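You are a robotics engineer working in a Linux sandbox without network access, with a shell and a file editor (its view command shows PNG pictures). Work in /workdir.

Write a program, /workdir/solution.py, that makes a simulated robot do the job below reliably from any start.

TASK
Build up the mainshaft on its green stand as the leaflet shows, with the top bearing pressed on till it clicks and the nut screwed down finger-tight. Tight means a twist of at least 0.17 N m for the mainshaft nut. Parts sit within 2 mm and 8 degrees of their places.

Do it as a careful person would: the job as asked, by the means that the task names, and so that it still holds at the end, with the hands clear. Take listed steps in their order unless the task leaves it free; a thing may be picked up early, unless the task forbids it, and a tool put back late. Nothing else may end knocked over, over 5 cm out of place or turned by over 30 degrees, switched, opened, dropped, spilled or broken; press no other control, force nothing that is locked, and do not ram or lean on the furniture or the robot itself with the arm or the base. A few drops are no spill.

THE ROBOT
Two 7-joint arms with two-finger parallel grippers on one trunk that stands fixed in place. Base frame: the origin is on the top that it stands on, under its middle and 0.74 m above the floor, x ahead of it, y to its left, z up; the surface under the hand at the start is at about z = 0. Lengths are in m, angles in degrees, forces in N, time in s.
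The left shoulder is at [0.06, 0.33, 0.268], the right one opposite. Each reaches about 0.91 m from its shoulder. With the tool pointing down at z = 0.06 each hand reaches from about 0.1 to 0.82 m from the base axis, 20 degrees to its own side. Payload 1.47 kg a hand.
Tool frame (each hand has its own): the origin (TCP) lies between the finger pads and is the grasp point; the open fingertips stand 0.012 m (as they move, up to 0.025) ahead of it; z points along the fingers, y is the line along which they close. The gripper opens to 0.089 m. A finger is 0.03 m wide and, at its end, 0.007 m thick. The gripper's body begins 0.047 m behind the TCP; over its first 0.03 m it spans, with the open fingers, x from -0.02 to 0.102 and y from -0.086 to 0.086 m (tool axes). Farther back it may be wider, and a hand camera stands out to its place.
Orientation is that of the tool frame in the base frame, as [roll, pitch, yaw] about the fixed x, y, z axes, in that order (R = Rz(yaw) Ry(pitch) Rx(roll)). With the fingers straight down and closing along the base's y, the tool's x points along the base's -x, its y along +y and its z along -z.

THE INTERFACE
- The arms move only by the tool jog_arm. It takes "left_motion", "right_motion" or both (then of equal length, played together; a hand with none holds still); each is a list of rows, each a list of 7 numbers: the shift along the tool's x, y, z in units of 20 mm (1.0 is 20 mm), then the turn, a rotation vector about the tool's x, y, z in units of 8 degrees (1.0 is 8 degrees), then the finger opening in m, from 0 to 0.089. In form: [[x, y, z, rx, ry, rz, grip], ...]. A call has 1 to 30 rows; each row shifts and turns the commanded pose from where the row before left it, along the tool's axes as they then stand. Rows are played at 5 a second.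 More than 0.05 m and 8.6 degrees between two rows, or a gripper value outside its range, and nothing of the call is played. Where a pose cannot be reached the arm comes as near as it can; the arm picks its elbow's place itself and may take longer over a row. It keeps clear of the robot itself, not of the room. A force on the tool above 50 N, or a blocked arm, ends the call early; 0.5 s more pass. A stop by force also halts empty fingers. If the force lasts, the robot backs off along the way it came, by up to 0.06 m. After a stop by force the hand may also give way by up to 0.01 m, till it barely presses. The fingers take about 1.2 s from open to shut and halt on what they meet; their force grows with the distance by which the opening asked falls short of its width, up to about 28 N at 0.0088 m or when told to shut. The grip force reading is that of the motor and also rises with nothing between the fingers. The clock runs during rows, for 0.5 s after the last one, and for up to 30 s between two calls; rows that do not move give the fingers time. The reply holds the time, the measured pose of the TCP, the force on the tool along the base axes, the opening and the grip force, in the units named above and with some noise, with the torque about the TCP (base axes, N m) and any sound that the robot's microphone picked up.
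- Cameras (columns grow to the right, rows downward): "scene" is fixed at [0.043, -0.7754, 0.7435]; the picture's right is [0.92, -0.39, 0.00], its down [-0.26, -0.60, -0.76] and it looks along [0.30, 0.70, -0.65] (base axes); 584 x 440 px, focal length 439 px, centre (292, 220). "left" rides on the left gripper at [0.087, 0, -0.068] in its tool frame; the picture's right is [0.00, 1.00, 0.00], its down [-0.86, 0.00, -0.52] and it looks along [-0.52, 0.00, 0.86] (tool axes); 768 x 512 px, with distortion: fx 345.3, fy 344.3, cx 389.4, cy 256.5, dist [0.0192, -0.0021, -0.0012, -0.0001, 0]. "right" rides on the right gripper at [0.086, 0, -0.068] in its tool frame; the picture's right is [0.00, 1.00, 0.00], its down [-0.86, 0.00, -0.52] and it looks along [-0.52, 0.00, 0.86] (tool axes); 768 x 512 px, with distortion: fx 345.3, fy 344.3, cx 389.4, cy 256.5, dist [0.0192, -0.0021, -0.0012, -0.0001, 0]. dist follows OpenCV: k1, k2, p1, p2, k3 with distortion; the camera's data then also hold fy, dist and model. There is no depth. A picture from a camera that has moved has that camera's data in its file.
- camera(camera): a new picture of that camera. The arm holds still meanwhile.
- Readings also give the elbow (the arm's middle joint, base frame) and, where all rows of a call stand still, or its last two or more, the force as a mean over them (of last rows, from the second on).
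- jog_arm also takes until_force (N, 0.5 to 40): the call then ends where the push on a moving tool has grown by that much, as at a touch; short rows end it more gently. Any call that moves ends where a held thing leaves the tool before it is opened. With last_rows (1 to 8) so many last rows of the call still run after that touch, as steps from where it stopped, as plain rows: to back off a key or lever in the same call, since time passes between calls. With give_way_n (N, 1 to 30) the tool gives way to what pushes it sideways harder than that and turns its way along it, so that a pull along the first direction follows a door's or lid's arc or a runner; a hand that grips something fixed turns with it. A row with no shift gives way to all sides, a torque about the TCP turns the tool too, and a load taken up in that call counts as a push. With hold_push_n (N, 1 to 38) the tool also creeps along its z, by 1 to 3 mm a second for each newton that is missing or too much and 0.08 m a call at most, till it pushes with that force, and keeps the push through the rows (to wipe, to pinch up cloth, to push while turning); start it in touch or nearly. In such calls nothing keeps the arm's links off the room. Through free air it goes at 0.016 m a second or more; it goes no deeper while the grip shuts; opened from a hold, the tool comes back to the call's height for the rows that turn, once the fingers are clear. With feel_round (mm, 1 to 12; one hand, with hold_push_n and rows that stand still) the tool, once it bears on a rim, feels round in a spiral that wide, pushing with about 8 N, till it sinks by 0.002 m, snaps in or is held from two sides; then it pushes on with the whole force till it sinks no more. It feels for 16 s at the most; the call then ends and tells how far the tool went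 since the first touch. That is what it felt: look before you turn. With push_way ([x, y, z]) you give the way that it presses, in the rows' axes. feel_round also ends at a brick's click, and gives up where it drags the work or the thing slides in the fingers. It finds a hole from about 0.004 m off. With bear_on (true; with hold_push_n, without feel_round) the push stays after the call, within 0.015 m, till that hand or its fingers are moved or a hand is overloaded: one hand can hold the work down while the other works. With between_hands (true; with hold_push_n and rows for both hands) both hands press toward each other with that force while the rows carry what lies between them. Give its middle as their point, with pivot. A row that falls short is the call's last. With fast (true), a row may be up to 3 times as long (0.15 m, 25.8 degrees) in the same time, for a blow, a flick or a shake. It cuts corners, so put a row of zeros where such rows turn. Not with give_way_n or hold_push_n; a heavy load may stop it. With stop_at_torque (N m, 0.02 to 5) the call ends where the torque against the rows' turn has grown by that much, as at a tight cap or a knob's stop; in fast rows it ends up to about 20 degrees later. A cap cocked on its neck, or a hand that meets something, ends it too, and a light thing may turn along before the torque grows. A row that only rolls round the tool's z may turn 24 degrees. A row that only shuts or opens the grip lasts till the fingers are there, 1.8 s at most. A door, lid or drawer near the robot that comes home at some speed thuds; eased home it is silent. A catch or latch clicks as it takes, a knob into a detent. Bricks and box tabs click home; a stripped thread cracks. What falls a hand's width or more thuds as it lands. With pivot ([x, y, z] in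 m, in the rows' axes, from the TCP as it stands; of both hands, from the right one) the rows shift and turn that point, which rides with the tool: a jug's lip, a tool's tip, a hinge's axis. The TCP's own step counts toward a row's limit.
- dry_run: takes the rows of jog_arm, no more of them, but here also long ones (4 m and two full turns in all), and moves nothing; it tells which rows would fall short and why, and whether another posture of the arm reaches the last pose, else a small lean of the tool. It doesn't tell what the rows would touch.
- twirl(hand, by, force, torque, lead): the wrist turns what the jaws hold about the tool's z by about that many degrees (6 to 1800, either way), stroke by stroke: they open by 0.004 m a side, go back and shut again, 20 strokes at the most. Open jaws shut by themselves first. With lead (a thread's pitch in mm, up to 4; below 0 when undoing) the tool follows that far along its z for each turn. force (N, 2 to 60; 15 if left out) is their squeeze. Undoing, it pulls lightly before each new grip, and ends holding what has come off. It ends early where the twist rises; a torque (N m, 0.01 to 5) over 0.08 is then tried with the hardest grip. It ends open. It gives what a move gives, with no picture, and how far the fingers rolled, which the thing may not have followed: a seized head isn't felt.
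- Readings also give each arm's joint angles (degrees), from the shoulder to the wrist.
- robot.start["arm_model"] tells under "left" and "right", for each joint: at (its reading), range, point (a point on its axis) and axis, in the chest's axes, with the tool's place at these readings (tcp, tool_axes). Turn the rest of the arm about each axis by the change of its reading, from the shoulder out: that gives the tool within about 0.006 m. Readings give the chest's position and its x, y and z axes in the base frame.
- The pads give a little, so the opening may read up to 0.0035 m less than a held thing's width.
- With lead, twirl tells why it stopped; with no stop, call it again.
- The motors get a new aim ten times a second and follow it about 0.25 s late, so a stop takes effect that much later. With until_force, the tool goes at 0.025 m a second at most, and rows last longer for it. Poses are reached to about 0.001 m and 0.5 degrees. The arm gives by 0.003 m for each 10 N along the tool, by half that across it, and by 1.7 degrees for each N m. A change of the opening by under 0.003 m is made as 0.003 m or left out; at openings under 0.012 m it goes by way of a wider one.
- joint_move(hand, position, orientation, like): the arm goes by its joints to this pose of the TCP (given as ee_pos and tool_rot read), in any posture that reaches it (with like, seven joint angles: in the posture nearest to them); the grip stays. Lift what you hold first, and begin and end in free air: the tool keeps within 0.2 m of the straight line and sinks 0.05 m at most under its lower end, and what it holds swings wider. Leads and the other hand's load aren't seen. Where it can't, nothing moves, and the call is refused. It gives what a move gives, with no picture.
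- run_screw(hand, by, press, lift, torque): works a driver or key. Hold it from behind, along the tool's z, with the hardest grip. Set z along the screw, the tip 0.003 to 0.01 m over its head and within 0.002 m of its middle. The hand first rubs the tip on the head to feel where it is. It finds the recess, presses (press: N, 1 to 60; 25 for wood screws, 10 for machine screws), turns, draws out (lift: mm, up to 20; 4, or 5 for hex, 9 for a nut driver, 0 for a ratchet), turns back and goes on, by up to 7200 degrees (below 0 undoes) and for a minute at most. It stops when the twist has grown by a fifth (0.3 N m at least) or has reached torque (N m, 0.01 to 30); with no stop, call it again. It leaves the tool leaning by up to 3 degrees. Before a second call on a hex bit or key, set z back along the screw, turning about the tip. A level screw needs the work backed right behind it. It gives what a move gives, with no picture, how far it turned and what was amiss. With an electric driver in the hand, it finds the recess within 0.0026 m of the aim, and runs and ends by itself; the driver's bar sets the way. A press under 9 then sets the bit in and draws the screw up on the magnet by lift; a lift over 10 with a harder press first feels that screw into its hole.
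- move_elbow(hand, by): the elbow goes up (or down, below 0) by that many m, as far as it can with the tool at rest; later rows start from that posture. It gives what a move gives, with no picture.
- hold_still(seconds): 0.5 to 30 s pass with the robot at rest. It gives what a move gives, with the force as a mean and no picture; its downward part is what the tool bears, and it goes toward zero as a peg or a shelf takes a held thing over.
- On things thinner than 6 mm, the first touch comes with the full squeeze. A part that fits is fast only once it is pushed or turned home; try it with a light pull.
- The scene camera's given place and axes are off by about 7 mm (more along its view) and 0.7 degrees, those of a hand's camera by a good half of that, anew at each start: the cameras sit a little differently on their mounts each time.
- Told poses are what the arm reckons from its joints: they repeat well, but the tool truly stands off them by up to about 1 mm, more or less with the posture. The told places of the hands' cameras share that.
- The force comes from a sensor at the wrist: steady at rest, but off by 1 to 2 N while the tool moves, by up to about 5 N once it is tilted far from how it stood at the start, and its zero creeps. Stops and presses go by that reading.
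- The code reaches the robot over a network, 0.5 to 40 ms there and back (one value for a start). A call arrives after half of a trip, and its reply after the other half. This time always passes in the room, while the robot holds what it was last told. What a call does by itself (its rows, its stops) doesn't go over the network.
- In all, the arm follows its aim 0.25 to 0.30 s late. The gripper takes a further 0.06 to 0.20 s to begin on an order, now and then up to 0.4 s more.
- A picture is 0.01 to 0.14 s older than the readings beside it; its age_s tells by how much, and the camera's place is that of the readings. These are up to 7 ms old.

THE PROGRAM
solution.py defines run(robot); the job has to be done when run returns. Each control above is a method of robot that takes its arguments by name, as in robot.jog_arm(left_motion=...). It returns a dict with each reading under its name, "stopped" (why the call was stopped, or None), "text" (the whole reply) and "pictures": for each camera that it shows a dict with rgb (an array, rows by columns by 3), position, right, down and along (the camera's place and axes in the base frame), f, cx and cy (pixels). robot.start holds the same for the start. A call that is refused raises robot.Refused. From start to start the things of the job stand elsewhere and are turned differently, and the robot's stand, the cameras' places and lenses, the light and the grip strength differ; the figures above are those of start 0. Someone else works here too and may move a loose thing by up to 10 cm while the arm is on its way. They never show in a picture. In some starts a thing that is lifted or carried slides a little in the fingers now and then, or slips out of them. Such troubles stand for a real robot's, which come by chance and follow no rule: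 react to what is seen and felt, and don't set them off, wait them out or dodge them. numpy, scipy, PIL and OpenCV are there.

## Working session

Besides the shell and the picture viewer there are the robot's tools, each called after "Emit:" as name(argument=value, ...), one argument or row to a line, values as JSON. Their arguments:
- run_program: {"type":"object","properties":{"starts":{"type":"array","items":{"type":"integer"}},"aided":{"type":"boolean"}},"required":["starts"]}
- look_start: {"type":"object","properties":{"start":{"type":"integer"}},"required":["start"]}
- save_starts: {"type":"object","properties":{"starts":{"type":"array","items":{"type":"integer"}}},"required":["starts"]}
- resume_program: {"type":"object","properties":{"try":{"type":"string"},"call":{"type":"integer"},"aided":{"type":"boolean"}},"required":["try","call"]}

Start 0 reads:
time: 0.0
left_ee_pos: [0.3539, 0.1676, 0.4124]
left_tool_rot: [-180.0, 0.0, -180.0]
left_force: [0.0, 0.0, 0.0]
left_torque: [0.0, 0.0, 0.0]
left_gripper_width: 0.0888
left_grasp_force: 0.1
left_joint angles: [54.2, -26.6, -17.7, 110.4, -7.8, 95.0, -142.4]
left_elbow: [0.0221, 0.409, 0.5518]
right_ee_pos: [0.3793, -0.0961, 0.4896]
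right_tool_rot: [180.0, 0.0, 180.0]
right_force: [0.0, 0.0, 0.0]
right_torque: [0.0, 0.0, 0.0]
right_gripper_width: 0.0888
right_grasp_force: 0.0
right_joint angles: [34.6, -7.6, 1.4, 81.2, 0.2, 106.4, -144.0]
right_elbow: [0.07, -0.3211, 0.565]
chest position: [0.0001, -0.0001, 0.2679]
chest axes: [[1.0, 0.0, 0.0], [0.0, 1.0, 0.0], [0.0, 0.0, 1.0]]
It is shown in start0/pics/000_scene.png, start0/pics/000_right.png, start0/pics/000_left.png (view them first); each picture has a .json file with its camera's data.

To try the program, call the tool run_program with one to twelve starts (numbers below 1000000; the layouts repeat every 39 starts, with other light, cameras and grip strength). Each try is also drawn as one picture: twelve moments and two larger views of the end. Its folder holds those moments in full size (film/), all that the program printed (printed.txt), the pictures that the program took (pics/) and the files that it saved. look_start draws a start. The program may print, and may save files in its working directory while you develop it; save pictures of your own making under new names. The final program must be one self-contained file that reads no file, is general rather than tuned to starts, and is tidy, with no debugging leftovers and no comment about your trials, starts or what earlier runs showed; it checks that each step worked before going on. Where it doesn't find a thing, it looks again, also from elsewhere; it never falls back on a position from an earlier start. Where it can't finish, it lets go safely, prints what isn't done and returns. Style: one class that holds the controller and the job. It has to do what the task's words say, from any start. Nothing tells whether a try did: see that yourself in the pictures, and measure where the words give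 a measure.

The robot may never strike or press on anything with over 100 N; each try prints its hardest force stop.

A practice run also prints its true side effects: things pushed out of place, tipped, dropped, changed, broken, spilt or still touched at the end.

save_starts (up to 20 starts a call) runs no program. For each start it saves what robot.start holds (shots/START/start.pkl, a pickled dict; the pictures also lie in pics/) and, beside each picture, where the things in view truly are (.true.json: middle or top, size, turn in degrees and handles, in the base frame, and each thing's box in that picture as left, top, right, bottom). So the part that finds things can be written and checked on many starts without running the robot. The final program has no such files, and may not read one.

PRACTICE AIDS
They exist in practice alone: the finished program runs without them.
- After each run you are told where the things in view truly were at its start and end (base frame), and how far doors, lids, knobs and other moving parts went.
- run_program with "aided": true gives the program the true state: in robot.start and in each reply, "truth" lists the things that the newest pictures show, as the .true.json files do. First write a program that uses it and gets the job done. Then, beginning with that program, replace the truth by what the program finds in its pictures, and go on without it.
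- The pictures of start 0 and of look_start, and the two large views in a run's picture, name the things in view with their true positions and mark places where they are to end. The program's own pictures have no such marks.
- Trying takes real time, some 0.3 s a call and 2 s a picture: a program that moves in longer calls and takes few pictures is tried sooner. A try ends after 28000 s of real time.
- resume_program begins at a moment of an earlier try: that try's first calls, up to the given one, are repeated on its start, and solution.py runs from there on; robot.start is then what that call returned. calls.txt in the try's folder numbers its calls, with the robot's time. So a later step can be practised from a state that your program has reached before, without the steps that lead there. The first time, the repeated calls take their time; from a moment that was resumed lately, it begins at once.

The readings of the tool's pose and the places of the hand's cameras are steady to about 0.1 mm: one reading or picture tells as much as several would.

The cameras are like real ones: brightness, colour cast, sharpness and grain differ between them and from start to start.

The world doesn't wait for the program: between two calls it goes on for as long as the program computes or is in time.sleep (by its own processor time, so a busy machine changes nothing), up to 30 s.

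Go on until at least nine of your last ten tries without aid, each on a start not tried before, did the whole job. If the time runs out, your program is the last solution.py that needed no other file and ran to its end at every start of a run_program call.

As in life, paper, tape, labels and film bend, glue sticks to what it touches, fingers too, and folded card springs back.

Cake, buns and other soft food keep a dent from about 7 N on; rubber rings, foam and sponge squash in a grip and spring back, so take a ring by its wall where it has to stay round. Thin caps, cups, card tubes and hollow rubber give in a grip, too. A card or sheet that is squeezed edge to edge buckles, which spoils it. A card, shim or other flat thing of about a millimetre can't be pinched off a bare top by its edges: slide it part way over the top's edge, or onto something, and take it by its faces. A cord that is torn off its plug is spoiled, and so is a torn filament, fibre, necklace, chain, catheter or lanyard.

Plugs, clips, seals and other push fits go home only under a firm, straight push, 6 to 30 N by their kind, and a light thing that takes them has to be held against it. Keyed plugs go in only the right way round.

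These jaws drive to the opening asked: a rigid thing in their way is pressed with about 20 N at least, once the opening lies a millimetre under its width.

```bash
cd /workdir; ls -laR . | head -50; cat start0/pics/*.json; nproc; python3 -c "import cv2, scipy, numpy; print(cv2.__version__, scipy.__version__, numpy.__version__)"
```

```text
.:
total 16
drwxr-xr-x  4 agent agent 4096 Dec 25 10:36 .
drwxr-xr-x 22 root  root  4096 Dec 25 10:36 ..
drwxr-xr-x  2 agent agent 4096 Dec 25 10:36 pics
drwxr-xr-x  3 agent agent 4096 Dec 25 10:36 start0

./pics:
total 8
drwxr-xr-x 2 agent agent 4096 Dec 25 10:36 .
drwxr-xr-x 4 agent agent 4096 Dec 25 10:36 ..

./start0:
total 12
drwxr-xr-x 3 agent agent 4096 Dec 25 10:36 .
drwxr-xr-x 4 agent agent 4096 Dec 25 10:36 ..
drwxr-xr-x 2 agent agent 4096 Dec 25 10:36 pics

./start0/pics:
total 1456
drwxr-xr-x 2 agent agent   4096 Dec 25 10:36 .
drwxr-xr-x 3 agent agent   4096 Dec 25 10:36 ..
-rw-r--r-- 1 agent agent    276 Jan  1  1970 000_left.json
-rw-r--r-- 1 agent agent 520135 Jan  1  1970 000_left.png
-rw-r--r-- 1 agent agent    275 Jan  1  1970 000_right.json
-rw-r--r-- 1 agent agent 573637 Jan  1  1970 000_right.png
-rw-r--r-- 1 agent agent    198 Jan  1  1970 000_scene.json
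-rw-r--r-- 1 agent agent 369645 Jan  1  1970 000_scene.png
{"position": [0.2683, 0.1667, 0.4806], "right": [-0.0002, 1.0, -0.001], "down": [0.8556, 0.0007, 0.5175], "along": [0.5175, -0.0007, -0.8556], "f": 345.3, "cx": 389.4, "cy": 256.5, "fy": 344.3, "dist": [0.0192, -0.0021, -0.0012, -0.0001, 0], "model": "radial", "age_s": 0.043}{"position": [0.2928, -0.0956, 0.5583], "right": [-0.0008, 1.0, -0.0005], "down": [0.8562, 0.0009, 0.5167], "along": [0.5167, -0.0, -0.8562], "f": 345.3, "cx": 389.4, "cy": 256.5, "fy": 344.3, "dist": [0.0192, -0.0021, -0.0012, -0.0001, 0], "model": "radial", "age_s": 0.048}{"position": [0.043, -0.7754, 0.7435], "right": [0.9194, -0.3933, 0.0], "down": [-0.2559, -0.5982, -0.7594], "along": [0.2987, 0.6982, -0.6506], "f": 439.4, "cx": 292.0, "cy": 220.0, "age_s": 0.061}2
4.12.0 1.16.1 2.3.5
```

View /workdir/start0/pics/000_scene.png

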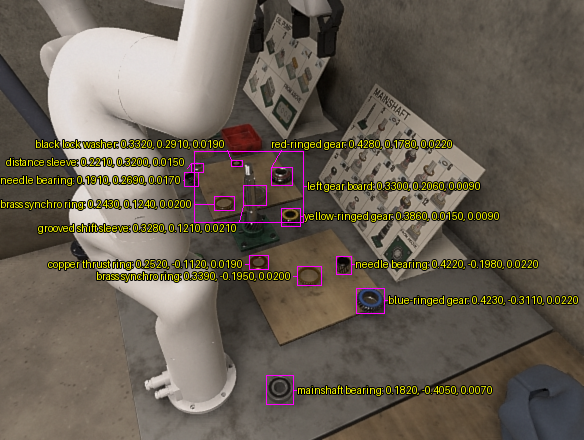

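View /workdir/start0/pics/000_right.png

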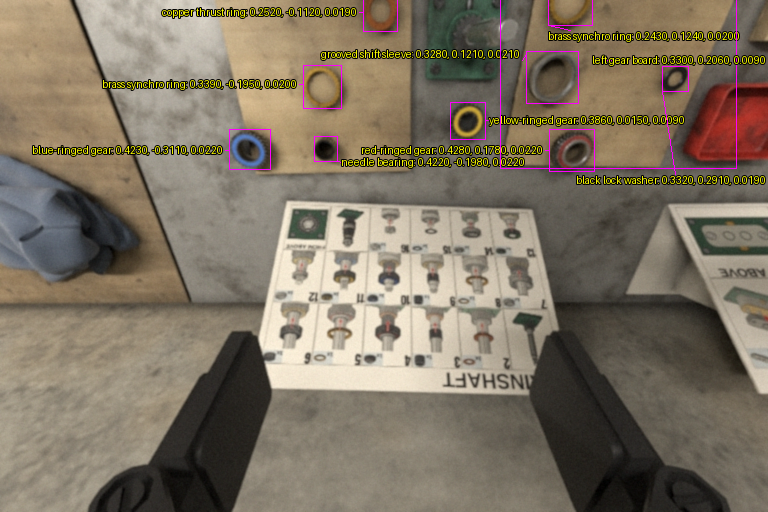

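View /workdir/start0/pics/000_left.png

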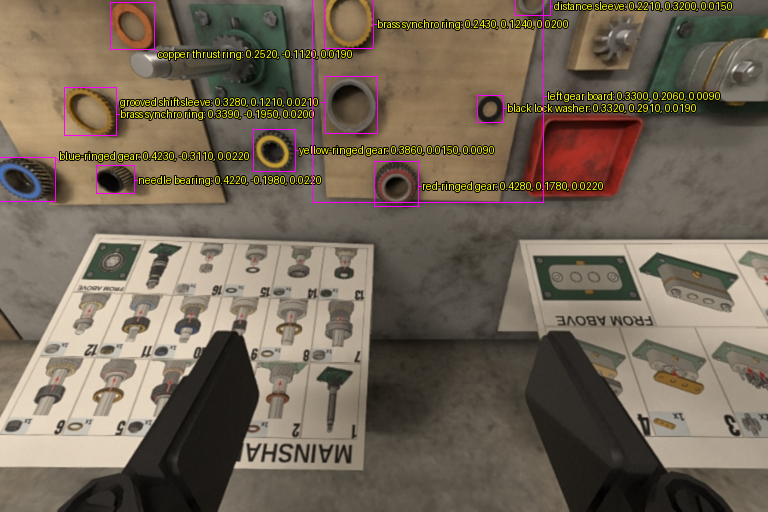

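Emit:
save_starts(
  starts=[0,1,2,3,4,5,6,7,8,9,10,11,12,13,14,15,16,17,18,19],
)

```text
shots/0: start.pkl, pics/000_scene.true.json, pics/000_right.true.json, pics/000_left.true.json
shots/1: start.pkl, pics/000_scene.true.json, pics/000_right.true.json, pics/000_left.true.json
shots/2: start.pkl, pics/000_scene.true.json, pics/000_right.true.json, pics/000_left.true.json
shots/3: start.pkl, pics/000_scene.true.json, pics/000_right.true.json, pics/000_left.true.json
shots/4: start.pkl, pics/000_scene.true.json, pics/000_right.true.json, pics/000_left.true.json
shots/5: start.pkl, pics/000_scene.true.json, pics/000_right.true.json, pics/000_left.true.json
shots/6: start.pkl, pics/000_scene.true.json, pics/000_right.true.json, pics/000_left.true.json
shots/7: start.pkl, pics/000_scene.true.json, pics/000_right.true.json, pics/000_left.true.json
shots/8: start.pkl, pics/000_scene.true.json, pics/000_right.true.json, pics/000_left.true.json
shots/9: start.pkl, pics/000_scene.true.json, pics/000_right.true.json, pics/000_left.true.json
shots/10: start.pkl, pics/000_scene.true.json, pics/000_right.true.json, pics/000_left.true.json
shots/11: start.pkl, pics/000_scene.true.json, pics/000_right.true.json, pics/000_left.true.json
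shots/12: start.pkl, pics/000_scene.true.json, pics/000_right.true.json, pics/000_left.true.json
shots/13: start.pkl, pics/000_scene.true.json, pics/000_right.true.json, pics/000_left.true.json
shots/14: start.pkl, pics/000_scene.true.json, pics/000_right.true.json, pics/000_left.true.json
shots/15: start.pkl, pics/000_scene.true.json, pics/000_right.true.json, pics/000_left.true.json
shots/16: start.pkl, pics/000_scene.true.json, pics/000_right.true.json, pics/000_left.true.json
shots/17: start.pkl, pics/000_scene.true.json, pics/000_right.true.json, pics/000_left.true.json
shots/18: start.pkl, pics/000_scene.true.json, pics/000_right.true.json, pics/000_left.true.json
shots/19: start.pkl, pics/000_scene.true.json, pics/000_right.true.json, pics/000_left.true.json
```

```bash
cd /workdir; ls shots/0 shots/0/pics; for f in shots/0/pics/*.true.json; do echo $f; cat $f; echo; done; python3 -c "
import pickle
d=pickle.load(open('shots/0/start.pkl','rb'))
for k,v in d.items():
    if k!='pictures': print(k, v)
for k,v in d['pictures'].items(): print(k, {a:(b if a!='rgb' else b.shape) for a,b in v.items()})
"
```

```text
shots/0:
pics
start.pkl

shots/0/pics:
000_left.json
000_left.png
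000_left.true.json
000_right.json
000_right.png
000_right.true.json
000_scene.json
000_scene.png
000_scene.true.json
shots/0/pics/000_left.true.json
{"time_s": 0.0, "things": [{"name": "copper thrust ring", "centre": [0.252, -0.112, 0.019], "size": [0.042, 0.042, 0.004], "yaw": -89.0, "tilt": 0, "foot_top_z": [0.017, 0.021], "box": [110, 2, 154, 49]}, {"name": "needle bearing", "centre": [0.191, 0.269, 0.017], "size": [0.031, 0.031, 0.026], "yaw": 4.0, "tilt": 20, "foot_top_z": [-0.001, 0.035]}, {"name": "red-ringed gear", "centre": [0.428, 0.178, 0.022], "size": [0.057, 0.057, 0.026], "yaw": -147.0, "tilt": 0, "foot_top_z": [0.009, 0.035], "box": [374, 161, 418, 206]}, {"name": "brass synchro ring", "centre": [0.243, 0.124, 0.02], "size": [0.05, 0.05, 0.006], "yaw": -59.0, "tilt": 0, "foot_top_z": [0.017, 0.023], "box": [324, -3, 373, 48]}, {"name": "grooved shift sleeve", "centre": [0.328, 0.121, 0.021], "size": [0.06, 0.06, 0.024], "yaw": -37.0, "tilt": 0, "foot_top_z": [0.009, 0.033], "box": [325, 76, 377, 133]}, {"name": "brass synchro ring", "centre": [0.339, -0.195, 0.02], "size": [0.05, 0.05, 0.006], "yaw": -23.0, "tilt": 0, "foot_top_z": [0.017, 0.023], "box": [64, 87, 116, 135]}, {"name": "needle bearing", "centre": [0.422, -0.198, 0.022], "size": [0.031, 0.031, 0.026], "yaw": 7.0, "tilt": 0, "foot_top_z": [0.009, 0.035], "box": [96, 165, 134, 193]}, {"name": "blue-ringed gear", "centre": [0.423, -0.311, 0.022], "size": [0.052, 0.052, 0.025], "yaw": -160.0, "tilt": 0, "foot_top_z": [0.009, 0.034], "box": [-4, 157, 55, 201]}, {"name": "yellow-ringed gear", "centre": [0.386, 0.015, 0.009], "size": [0.047, 0.047, 0.017], "yaw": 166.0, "tilt": 0, "foot_top_z": [0.0, 0.017], "box": [253, 129, 295, 171]}, {"name": "distance sleeve", "centre": [0.221, 0.32, 0.015], "size":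 [0.034, 0.034, 0.012], "yaw": 159.0, "tilt": 0, "foot_top_z": [0.009, 0.021], "box": [515, -3, 550, 15]}, {"name": "black lock washer", "centre": [0.332, 0.291, 0.019], "size": [0.031, 0.031, 0.003], "yaw": 51.0, "tilt": 0, "foot_top_z": [0.017, 0.02], "box": [477, 95, 503, 122]}, {"name": "mainshaft bearing", "centre": [0.182, -0.405, 0.007], "size": [0.047, 0.047, 0.014], "yaw": -74.0, "tilt": 0, "foot_top_z": [0.0, 0.014]}, {"name": "left gear board", "centre": [0.33, 0.206, 0.009], "size": [0.25, 0.25, 0.017], "yaw": -92.0, "tilt": 0, "foot_top_z": [0.0, 0.017], "box": [312, -3, 543, 202]}]}
shots/0/pics/000_right.true.json
{"time_s": 0.0, "things": [{"name": "copper thrust ring", "centre": [0.252, -0.112, 0.019], "size": [0.042, 0.042, 0.004], "yaw": -89.0, "tilt": 0, "foot_top_z": [0.017, 0.021], "box": [363, -2, 397, 31]}, {"name": "needle bearing", "centre": [0.191, 0.269, 0.017], "size": [0.031, 0.031, 0.026], "yaw": 4.0, "tilt": 20, "foot_top_z": [-0.001, 0.035]}, {"name": "red-ringed gear", "centre": [0.428, 0.178, 0.022], "size": [0.057, 0.057, 0.026], "yaw": -147.0, "tilt": 0, "foot_top_z": [0.009, 0.035], "box": [549, 129, 594, 171]}, {"name": "brass synchro ring", "centre": [0.243, 0.124, 0.02], "size": [0.05, 0.05, 0.006], "yaw": -59.0, "tilt": 0, "foot_top_z": [0.017, 0.023], "box": [548, -4, 592, 25]}, {"name": "grooved shift sleeve", "centre": [0.328, 0.121, 0.021], "size": [0.06, 0.06, 0.024], "yaw": -37.0, "tilt": 0, "foot_top_z": [0.009, 0.033], "box": [526, 51, 578, 103]}, {"name": "brass synchro ring", "centre": [0.339, -0.195, 0.02], "size": [0.05, 0.05, 0.006], "yaw": -23.0, "tilt": 0, "foot_top_z": [0.017, 0.023], "box": [303, 65, 341, 108]}, {"name": "needle bearing", "centre": [0.422, -0.198, 0.022], "size": [0.031, 0.031, 0.026], "yaw": 7.0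, "tilt": 0, "foot_top_z": [0.009, 0.035], "box": [314, 136, 337, 161]}, {"name": "blue-ringed gear", "centre": [0.423, -0.311, 0.022], "size": [0.052, 0.052, 0.025], "yaw": -160.0, "tilt": 0, "foot_top_z": [0.009, 0.034], "box": [229, 129, 270, 169]}, {"name": "yellow-ringed gear", "centre": [0.386, 0.015, 0.009], "size": [0.047, 0.047, 0.017], "yaw": 166.0, "tilt": 0, "foot_top_z": [0.0, 0.017], "box": [450, 102, 485, 139]}, {"name": "distance sleeve", "centre": [0.221, 0.32, 0.015], "size": [0.034, 0.034, 0.012], "yaw": 159.0, "tilt": 0, "foot_top_z": [0.009, 0.021]}, {"name": "black lock washer", "centre": [0.332, 0.291, 0.019], "size": [0.031, 0.031, 0.003], "yaw": 51.0, "tilt": 0, "foot_top_z": [0.017, 0.02], "box": [662, 66, 688, 91]}, {"name": "mainshaft bearing", "centre": [0.182, -0.405, 0.007], "size": [0.047, 0.047, 0.014], "yaw": -74.0, "tilt": 0, "foot_top_z": [0.0, 0.014]}, {"name": "left gear board", "centre": [0.33, 0.206, 0.009], "size": [0.25, 0.25, 0.017], "yaw": -92.0, "tilt": 0, "foot_top_z": [0.0, 0.017], "box": [500, -6, 736, 168]}]}
shots/0/pics/000_scene.true.json
{"time_s": 0.0, "things": [{"name": "copper thrust ring", "centre": [0.252, -0.112, 0.019], "size": [0.042, 0.042, 0.004], "yaw": -89.0, "tilt": 0, "foot_top_z": [0.017, 0.021], "box": [249, 255, 268, 269]}, {"name": "needle bearing", "centre": [0.191, 0.269, 0.017], "size": [0.031, 0.031, 0.026], "yaw": 4.0, "tilt": 20, "foot_top_z": [-0.001, 0.035], "box": [184, 172, 198, 186]}, {"name": "red-ringed gear", "centre": [0.428, 0.178, 0.022], "size": [0.057, 0.057, 0.026], "yaw": -147.0, "tilt": 0, "foot_top_z": [0.009, 0.035], "box": [271, 167, 292, 185]}, {"name": "brass synchro ring", "centre": [0.243, 0.124, 0.02], "size": [0.05, 0.05, 0.006], "yaw": -59.0, "tilt": 0, "foot_top_z": [0.017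, 0.023], "box": [214, 196, 234, 210]}, {"name": "grooved shift sleeve", "centre": [0.328, 0.121, 0.021], "size": [0.06, 0.06, 0.024], "yaw": -37.0, "tilt": 0, "foot_top_z": [0.009, 0.033], "box": [243, 185, 266, 205]}, {"name": "brass synchro ring", "centre": [0.339, -0.195, 0.02], "size": [0.05, 0.05, 0.006], "yaw": -23.0, "tilt": 0, "foot_top_z": [0.017, 0.023], "box": [297, 266, 321, 285]}, {"name": "needle bearing", "centre": [0.422, -0.198, 0.022], "size": [0.031, 0.031, 0.026], "yaw": 7.0, "tilt": 0, "foot_top_z": [0.009, 0.035], "box": [336, 256, 351, 274]}, {"name": "blue-ringed gear", "centre": [0.423, -0.311, 0.022], "size": [0.052, 0.052, 0.025], "yaw": -160.0, "tilt": 0, "foot_top_z": [0.009, 0.034], "box": [356, 288, 384, 313]}, {"name": "yellow-ringed gear", "centre": [0.386, 0.015, 0.009], "size": [0.047, 0.047, 0.017], "yaw": 166.0, "tilt": 0, "foot_top_z": [0.0, 0.017], "box": [281, 208, 300, 226]}, {"name": "distance sleeve", "centre": [0.221, 0.32, 0.015], "size": [0.034, 0.034, 0.012], "yaw": 159.0, "tilt": 0, "foot_top_z": [0.009, 0.021], "box": [191, 163, 203, 172]}, {"name": "black lock washer", "centre": [0.332, 0.291, 0.019], "size": [0.031, 0.031, 0.003], "yaw": 51.0, "tilt": 0, "foot_top_z": [0.017, 0.02], "box": [231, 160, 242, 166]}, {"name": "mainshaft bearing", "centre": [0.182, -0.405, 0.007], "size": [0.047, 0.047, 0.014], "yaw": -74.0, "tilt": 0, "foot_top_z": [0.0, 0.014], "box": [266, 375, 293, 404]}, {"name": "left gear board", "centre": [0.33, 0.206, 0.009], "size": [0.25, 0.25, 0.017], "yaw": -92.0, "tilt": 0, "foot_top_z": [0.0, 0.017], "box": [194, 151, 303, 222]}]}
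stopped None
text time: 0.0
left_ee_pos: [0.3539, 0.1676, 0.4124]
left_tool_rot: [-180.0, 0.0, -180.0]
left_force: [0.0, 0.0, 0.0]
left_torque: [0.0, 0.0, 0.0]
left_gripper_width: 0.0888
left_grasp_force: 0.1
left_joint angles: [54.2, -26.6, -17.7, 110.4, -7.8, 95.0, -142.4]
left_elbow: [0.0221, 0.409, 0.5518]
right_ee_pos: [0.3793, -0.0961, 0.4896]
right_tool_rot: [180.0, 0.0, 180.0]
right_force: [0.0, 0.0, 0.0]
right_torque: [0.0, 0.0, 0.0]
right_gripper_width: 0.0888
right_grasp_force: 0.0
right_joint angles: [34.6, -7.6, 1.4, 81.2, 0.2, 106.4, -144.0]
right_elbow: [0.07, -0.3211, 0.565]
chest position: [0.0001, -0.0001, 0.2679]
chest axes: [[1.0, 0.0, 0.0], [0.0, 1.0, 0.0], [0.0, 0.0, 1.0]]
time 0.0
left_ee_pos [0.3539, 0.1676, 0.4124]
left_tool_rot [-180.0, 0.0, -180.0]
left_force [0.0, 0.0, 0.0]
left_torque [0.0, 0.0, 0.0]
left_gripper_width 0.0888
left_grasp_force 0.1
left_joint angles [54.2, -26.6, -17.7, 110.4, -7.8, 95.0, -142.4]
left_elbow [0.0221, 0.409, 0.5518]
right_ee_pos [0.3793, -0.0961, 0.4896]
right_tool_rot [180.0, 0.0, 180.0]
right_force [0.0, 0.0, 0.0]
right_torque [0.0, 0.0, 0.0]
right_gripper_width 0.0888
right_grasp_force 0.0
right_joint angles [34.6, -7.6, 1.4, 81.2, 0.2, 106.4, -144.0]
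right_elbow [0.07, -0.3211, 0.565]
chest position [0.0001, -0.0001, 0.2679]
chest axes [[1.0, 0.0, 0.0], [0.0, 1.0, 0.0], [0.0, 0.0, 1.0]]
arm_model {'left': {'at': [54.18, -26.6, -17.66, 110.37, -7.83, 95.05, -142.42], 'range': [[-175.0, 175.0], [-116.0, 118.0], [-175.0, 175.0], [-3.0, 181.0], [-175.0, 175.0], [-95.0, 178.0], [-175.0, 175.0]], 'point': [[0.06, 0.33, 0.0], [0.06, 0.33, 0.0], [-0.0168, 0.4364, 0.262], [0.0223, 0.4094, 0.2844], [0.2937, 0.2139, 0.3913], [0.2937, 0.2139, 0.3913], [0.354, 0.1675, 0.2944]], 'axis': [[0.0, 0.0, -1.0], [0.8108, 0.5853, 0.0], [0.2621, -0.3631, -0.8941], [0.6139, 0.7776, -0.1358], [-0.7893, 0.6076, -0.0888], [0.61, 0.7924, -0.0001], [-0.0006, 0.0006, 1.0]], 'slides': [False, False, False, False, False, False, False], 'tcp': [0.3541, 0.1674, 0.1446], 'tool_axes': [[-1.0, 0.0002, -0.0006], [0.0002, 1.0, -0.0006], [0.0006, -0.0006, -1.0]]}, 'right': {'at': [34.59, -7.6, 1.42, 81.18, 0.19, 106.45, -143.99], 'range': [[-175.0, 175.0], [-116.0, 118.0], [-175.0, 175.0], [-3.0, 181.0], [-175.0, 175.0], [-95.0, 178.0], [-175.0, 175.0]], 'point': [[0.06, -0.33, 0.0], [0.06, -0.33, 0.0], [0.0281, -0.352, 0.2905], [0.0702, -0.3214, 0.2974], [0.3179, -0.1407, 0.4686], [0.3179, -0.1407, 0.4686], [0.3794, -0.0961, 0.3715]], 'axis': [[0.0, 0.0, 1.0], [-0.5676, 0.8233, 0.0], [-0.1089, -0.0751, 0.9912], [-0.5877, 0.8091, -0.0033], [0.7755, 0.5645, 0.2827], [-0.5884, 0.8085, -0.0001], [-0.0003, -0.0004, -1.0]], 'slides': [False, False, False, False, False, False, False], 'tcp': [0.3793, -0.0961, 0.2217], 'tool_axes': [[-1.0, -0.0007, 0.0003], [-0.0007, 1.0, -0.0004], [-0.0003, -0.0004, -1.0]]}}
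scene {'position': array([ 0.043 , -0.7754,  0.7435]), 'right': array([ 0.9194, -0.3933,  0.    ]), 'down': array([-0.2559, -0.5982, -0.7594]), 'along': array([ 0.2987,  0.6982, -0.6506]), 'f': 439.4, 'cx': 292.0, 'cy': 220.0, 'age_s': 0.061, 'rgb': (440, 584, 3)}
right {'position': array([ 0.2928, -0.0956,  0.5583]), 'right': array([-8.e-04,  1.e+00, -5.e-04]), 'down': array([0.8562, 0.0009, 0.5167]), 'along': array([ 0.5167, -0.    , -0.8562]), 'f': 345.3, 'cx': 389.4, 'cy': 256.5, 'fy': 344.3, 'dist': array([ 0.0192, -0.0021, -0.0012, -0.0001,  0.    ]), 'model': 'radial', 'age_s': 0.048, 'rgb': (512, 768, 3)}
left {'position': array([0.2683, 0.1667, 0.4806]), 'right': array([-2.e-04,  1.e+00, -1.e-03]), 'down': array([8.556e-01, 7.000e-04, 5.175e-01]), 'along': array([ 5.175e-01, -7.000e-04, -8.556e-01]), 'f': 345.3, 'cx': 389.4, 'cy': 256.5, 'fy': 344.3, 'dist': array([ 0.0192, -0.0021, -0.0012, -0.0001,  0.    ]), 'model': 'radial', 'age_s': 0.043, 'rgb': (512, 768, 3)}
```

Emit:
save_starts(
  starts=[20,21,22,23,24,25,26,27,28,29,30,31,32,33,34,35,36,37,38,39],
)

```text
shots/20: start.pkl, pics/000_scene.true.json, pics/000_right.true.json, pics/000_left.true.json
shots/21: start.pkl, pics/000_scene.true.json, pics/000_right.true.json, pics/000_left.true.json
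shots/22: start.pkl, pics/000_scene.true.json, pics/000_right.true.json, pics/000_left.true.json
shots/23: start.pkl, pics/000_scene.true.json, pics/000_right.true.json, pics/000_left.true.json
shots/24: start.pkl, pics/000_scene.true.json, pics/000_right.true.json, pics/000_left.true.json
shots/25: start.pkl, pics/000_scene.true.json, pics/000_right.true.json, pics/000_left.true.json
shots/26: start.pkl, pics/000_scene.true.json, pics/000_right.true.json, pics/000_left.true.json
shots/27: start.pkl, pics/000_scene.true.json, pics/000_right.true.json, pics/000_left.true.json
shots/28: start.pkl, pics/000_scene.true.json, pics/000_right.true.json, pics/000_left.true.json
shots/29: start.pkl, pics/000_scene.true.json, pics/000_right.true.json, pics/000_left.true.json
shots/30: start.pkl, pics/000_scene.true.json, pics/000_right.true.json, pics/000_left.true.json
shots/31: start.pkl, pics/000_scene.true.json, pics/000_right.true.json, pics/000_left.true.json
shots/32: start.pkl, pics/000_scene.true.json, pics/000_right.true.json, pics/000_left.true.json
shots/33: start.pkl, pics/000_scene.true.json, pics/000_right.true.json, pics/000_left.true.json
shots/34: start.pkl, pics/000_scene.true.json, pics/000_right.true.json, pics/000_left.true.json
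shots/35: start.pkl, pics/000_scene.true.json, pics/000_right.true.json, pics/000_left.true.json
shots/36: start.pkl, pics/000_scene.true.json, pics/000_right.true.json, pics/000_left.true.json
shots/37: start.pkl, pics/000_scene.true.json, pics/000_right.true.json, pics/000_left.true.json
shots/38: start.pkl, pics/000_scene.true.json, pics/000_right.true.json, pics/000_left.true.json
shots/39: start.pkl, pics/000_scene.true.json, pics/000_right.true.json, pics/000_left.true.json
```

```bash
cd /workdir; cat > t_list.py <<'E'
import json,sys
for s in range(20):
    T={}
    for c in ['scene','left','right']:
        for t in json.load(open(f'shots/{s}/pics/000_{c}.true.json'))['things']:
            T[(t['name'],tuple(t['centre']))]=t
    print('start',s,len(T))
    if s<6:
      for k,t in sorted(T.items()):
        print('   ',t['name'],t['centre'],t['size'],t['yaw'],t['tilt'],t['foot_top_z'], {a:b for a,b in t.items() if a not in('name','centre','size','yaw','tilt','foot_top_z','box')})
E
python3 t_list.py
python3 -c "
from PIL import Image
ims=[Image.open(f'shots/{s}/pics/000_scene.png') for s in range(12)]
W,H=ims[0].size
m=Image.new('RGB',(W*3,H*4))
for i,im in enumerate(ims): m.paste(im,((i%3)*W,(i//3)*H))
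m.save('m.png')
"
```

```text
start 0 13
    black lock washer [0.332, 0.291, 0.019] [0.031, 0.031, 0.003] 51.0 0 [0.017, 0.02] {}
    blue-ringed gear [0.423, -0.311, 0.022] [0.052, 0.052, 0.025] -160.0 0 [0.009, 0.034] {}
    brass synchro ring [0.243, 0.124, 0.02] [0.05, 0.05, 0.006] -59.0 0 [0.017, 0.023] {}
    brass synchro ring [0.339, -0.195, 0.02] [0.05, 0.05, 0.006] -23.0 0 [0.017, 0.023] {}
    copper thrust ring [0.252, -0.112, 0.019] [0.042, 0.042, 0.004] -89.0 0 [0.017, 0.021] {}
    distance sleeve [0.221, 0.32, 0.015] [0.034, 0.034, 0.012] 159.0 0 [0.009, 0.021] {}
    grooved shift sleeve [0.328, 0.121, 0.021] [0.06, 0.06, 0.024] -37.0 0 [0.009, 0.033] {}
    left gear board [0.33, 0.206, 0.009] [0.25, 0.25, 0.017] -92.0 0 [0.0, 0.017] {}
    mainshaft bearing [0.182, -0.405, 0.007] [0.047, 0.047, 0.014] -74.0 0 [0.0, 0.014] {}
    needle bearing [0.191, 0.269, 0.017] [0.031, 0.031, 0.026] 4.0 20 [-0.001, 0.035] {}
    needle bearing [0.422, -0.198, 0.022] [0.031, 0.031, 0.026] 7.0 0 [0.009, 0.035] {}
    red-ringed gear [0.428, 0.178, 0.022] [0.057, 0.057, 0.026] -147.0 0 [0.009, 0.035] {}
    yellow-ringed gear [0.386, 0.015, 0.009] [0.047, 0.047, 0.017] 166.0 0 [0.0, 0.017] {}
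start 1 16
    black lock washer [0.325, 0.29, 0.019] [0.031, 0.031, 0.003] 53.0 0 [0.017, 0.02] {}
    blue-ringed gear [0.17, -0.249, 0.018] [0.052, 0.052, 0.025] 2.0 17 [-0.002, 0.038] {}
    brass synchro ring [0.24, 0.12, 0.02] [0.05, 0.05, 0.006] -57.0 0 [0.017, 0.023] {}
    brass synchro ring [0.311, -0.202, 0.02] [0.05, 0.05, 0.006] -25.0 0 [0.017, 0.023] {}
    copper thrust ring [0.227, -0.116, 0.019] [0.042, 0.042, 0.004] -91.0 0 [0.017, 0.021] {}
    distance sleeve [0.278, 0.044, 0.016] [0.034, 0.034, 0.012] 175.0 0 [0.01, 0.022] {}
    green-ringed gear [0.482, -0.368, 0.008] [0.04, 0.04, 0.015] 138.0 0 [0.0, 0.015] {}
    grooved shift sleeve [0.389, 0.182, 0.021] [0.06, 0.06, 0.024] -143.0 0 [0.009, 0.033] {}
    mainshaft bearing [0.304, -0.411, 0.007] [0.047, 0.047, 0.014] -126.0 0 [0.0, 0.014] {}
    mainshaft nut [0.107, -0.007, 0.007] [0.024, 0.028, 0.013] 30.0 0 [0.0, 0.013] {}
    needle bearing [0.414, -0.065, 0.017] [0.031, 0.031, 0.026] -133.0 21 [-0.003, 0.038] {}
    needle bearing [0.513, 0.258, 0.013] [0.031, 0.031, 0.026] -29.0 0 [0.0, 0.026] {}
    pump gear [0.26, 0.41, 0.036] [0.042, 0.04, 0.056] -90.0 0 [0.008, 0.064] {}
    red-ringed gear [0.39, 0.294, 0.022] [0.057, 0.057, 0.026] -84.0 0 [0.009, 0.035] {}
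    synchro hub [0.427, 0.025, 0.009] [0.045, 0.045, 0.018] 11.0 0 [0.0, 0.018] {}
    yellow-ringed gear [0.216, 0.308, 0.018] [0.047, 0.047, 0.017] 15.0 0 [0.009, 0.026] {}
start 2 16
    black lock washer [0.337, 0.385, 0.019] [0.031, 0.031, 0.003] 50.0 0 [0.017, 0.02] {}
    blue-ringed gear [0.053, -0.161, 0.013] [0.052, 0.052, 0.025] -4.0 0 [0.0, 0.025] {}
    brass synchro ring [0.244, 0.219, 0.02] [0.05, 0.05, 0.006] -60.0 0 [0.017, 0.023] {}
    brass synchro ring [0.325, -0.105, 0.02] [0.05, 0.05, 0.006] -24.0 0 [0.017, 0.023] {}
    copper thrust ring [0.24, -0.02, 0.019] [0.042, 0.042, 0.004] -90.0 0 [0.017, 0.021] {}
    distance sleeve [0.428, 0.212, 0.015] [0.034, 0.034, 0.012] -68.0 0 [0.009, 0.021] {}
    flange nut [0.29, 0.624, 0.082] [0.021, 0.021, 0.012] -90.0 0 [0.076, 0.088] {}
    green-ringed gear [0.382, 0.083, 0.008] [0.04, 0.04, 0.015] 152.0 0 [0.0, 0.015] {}
    grooved shift sleeve [0.238, 0.383, 0.021] [0.06, 0.06, 0.024] 81.0 0 [0.009, 0.033] {}
    mainshaft bearing [0.187, -0.324, 0.007] [0.047, 0.047, 0.014] 0.0 0 [0.0, 0.014] {}
    mainshaft nut [0.163, 0.186, 0.007] [0.024, 0.028, 0.013] 45.0 0 [0.0, 0.013] {}
    needle bearing [0.106, 0.004, 0.013] [0.031, 0.031, 0.026] 102.0 0 [0.0, 0.026] {}
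    needle bearing [0.455, 0.114, 0.013] [0.031, 0.031, 0.026] -21.0 0 [0.0, 0.026] {}
    red-ringed gear [0.125, 0.107, 0.013] [0.057, 0.057, 0.026] 48.0 0 [0.0, 0.026] {}
    synchro hub [0.136, -0.084, 0.009] [0.045, 0.045, 0.018] 108.0 0 [0.0, 0.018] {}
    yellow-ringed gear [0.312, 0.298, 0.018] [0.047, 0.047, 0.017] 78.0 0 [0.009, 0.026] {}
start 3 15
    black lock washer [0.325, 0.19, 0.019] [0.031, 0.031, 0.003] 53.0 0 [0.017, 0.02] {}
    blue-ringed gear [0.206, -0.313, 0.019] [0.052, 0.052, 0.025] 46.0 22 [-0.007, 0.044] {}
    brass synchro ring [0.24, 0.02, 0.02] [0.05, 0.05, 0.006] -57.0 0 [0.017, 0.023] {}
    brass synchro ring [0.342, -0.294, 0.02] [0.05, 0.05, 0.006] -25.0 0 [0.017, 0.023] {}
    copper thrust ring [0.258, -0.208, 0.019] [0.042, 0.042, 0.004] -91.0 0 [0.017, 0.021] {}
    distance sleeve [0.427, 0.18, 0.015] [0.034, 0.034, 0.012] 130.0 0 [0.009, 0.021] {}
    green-ringed gear [0.428, -0.069, 0.008] [0.04, 0.04, 0.015] -51.0 0 [0.0, 0.015] {}
    grooved shift sleeve [0.14, -0.14, 0.012] [0.06, 0.06, 0.024] 134.0 0 [0.0, 0.024] {}
    left gear board [0.325, 0.105, 0.009] [0.25, 0.25, 0.017] -90.0 0 [0.0, 0.017] {}
    mainshaft nut [0.118, -0.051, 0.007] [0.024, 0.028, 0.013] -132.0 0 [0.0, 0.013] {}
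    needle bearing [0.377, 0.007, 0.022] [0.031, 0.031, 0.026] 47.0 0 [0.009, 0.035] {}
    needle bearing [0.411, -0.133, 0.013] [0.031, 0.031, 0.026] 11.0 0 [0.0, 0.026] {}
    red-ringed gear [0.34, -0.107, 0.021] [0.057, 0.057, 0.026] 159.0 17 [-0.003, 0.044] {}
    synchro hub [0.354, -0.396, 0.018] [0.045, 0.045, 0.018] 139.0 0 [0.009, 0.027] {}
    yellow-ringed gear [0.095, 0.014, 0.009] [0.047, 0.047, 0.017] 79.0 0 [0.0, 0.017] {}
start 4 16
    black lock washer [0.34, 0.188, 0.019] [0.031, 0.031, 0.003] 51.0 0 [0.017, 0.02] {}
    blue-ringed gear [0.103, -0.242, 0.013] [0.052, 0.052, 0.025] 83.0 0 [0.0, 0.025] {}
    brass synchro ring [0.25, 0.021, 0.02] [0.05, 0.05, 0.006] -59.0 0 [0.017, 0.023] {}
    brass synchro ring [0.325, -0.305, 0.02] [0.05, 0.05, 0.006] -24.0 0 [0.017, 0.023] {}
    copper thrust ring [0.24, -0.22, 0.019] [0.042, 0.042, 0.004] -90.0 0 [0.017, 0.021] {}
    distance sleeve [0.203, 0.19, 0.011] [0.034, 0.034, 0.012] 123.0 19 [-0.002, 0.025] {}
    green-ringed gear [0.396, -0.181, 0.017] [0.04, 0.04, 0.015] 159.0 0 [0.009, 0.024] {}
    grooved shift sleeve [0.169, -0.12, 0.012] [0.06, 0.06, 0.024] 104.0 0 [0.0, 0.024] {}
    left gear board [0.338, 0.103, 0.009] [0.25, 0.25, 0.017] -92.0 0 [0.0, 0.017] {}
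    mainshaft bearing [0.408, -0.433, 0.015] [0.047, 0.047, 0.014] -18.0 23 [-0.003, 0.033] {}
    mainshaft leaflet [0.608, -0.08, 0.133] [0.42, 0.193, 0.265] -85.0 0 [0.0, 0.265] {}
    mainshaft nut [0.451, 0.011, 0.016] [0.024, 0.028, 0.013] -106.0 0 [0.009, 0.022] {}
    needle bearing [0.286, -0.519, 0.013] [0.031, 0.031, 0.026] 174.0 0 [0.0, 0.026] {}
    red-ringed gear [0.429, 0.19, 0.022] [0.057, 0.057, 0.026] 107.0 0 [0.009, 0.035] {}
    synchro hub [0.136, -0.479, 0.009] [0.045, 0.045, 0.018] 108.0 0 [0.0, 0.018] {}
    yellow-ringed gear [0.416, -0.078, 0.009] [0.047, 0.047, 0.017] -144.0 0 [0.0, 0.017] {}
start 5 16
    black lock washer [0.275, 0.24, 0.019] [0.031, 0.031, 0.003] 53.0 0 [0.017, 0.02] {}
    blue-ringed gear [0.366, -0.305, 0.022] [0.052, 0.052, 0.025] -48.0 0 [0.009, 0.034] {}
    brass synchro ring [0.19, 0.07, 0.02] [0.05, 0.05, 0.006] -57.0 0 [0.017, 0.023] {}
    brass synchro ring [0.274, -0.253, 0.02] [0.05, 0.05, 0.006] -24.0 0 [0.017, 0.023] {}
    copper thrust ring [0.188, -0.169, 0.019] [0.042, 0.042, 0.004] -90.0 0 [0.017, 0.021] {}
    distance sleeve [0.19, 0.24, 0.015] [0.034, 0.034, 0.012] 20.0 0 [0.009, 0.021] {}
    green-ringed gear [0.354, -0.052, 0.008] [0.04, 0.04, 0.015] -75.0 0 [0.0, 0.015] {}
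    grooved shift sleeve [0.275, 0.07, 0.021] [0.06, 0.06, 0.024] -35.0 0 [0.009, 0.033] {}
    left gear board [0.275, 0.155, 0.009] [0.25, 0.25, 0.017] -90.0 0 [0.0, 0.017] {}
    mainshaft bearing [0.384, -0.226, 0.016] [0.047, 0.047, 0.014] 14.0 0 [0.009, 0.023] {}
    mainshaft nut [0.345, 0.177, 0.016] [0.024, 0.028, 0.013] -17.0 0 [0.009, 0.022] {}
    needle bearing [0.189, 0.176, 0.022] [0.031, 0.031, 0.026] 94.0 0 [0.009, 0.035] {}
    needle bearing [0.246, -0.427, 0.013] [0.031, 0.031, 0.026] 27.0 0 [0.0, 0.026] {}
    red-ringed gear [0.044, 0.182, 0.013] [0.057, 0.057, 0.026] -66.0 0 [0.0, 0.026] {}
    synchro hub [0.267, -0.13, 0.018] [0.045, 0.045, 0.018] -125.0 0 [0.009, 0.027] {}
    yellow-ringed gear [0.408, 0.239, 0.015] [0.047, 0.047, 0.017] -171.0 19 [-0.001, 0.032] {}
start 6 14
start 7 16
start 8 16
start 9 16
start 10 16
start 11 16
start 12 15
start 13 16
start 14 16
start 15 15
start 16 16
start 17 16
start 18 13
start 19 16
```

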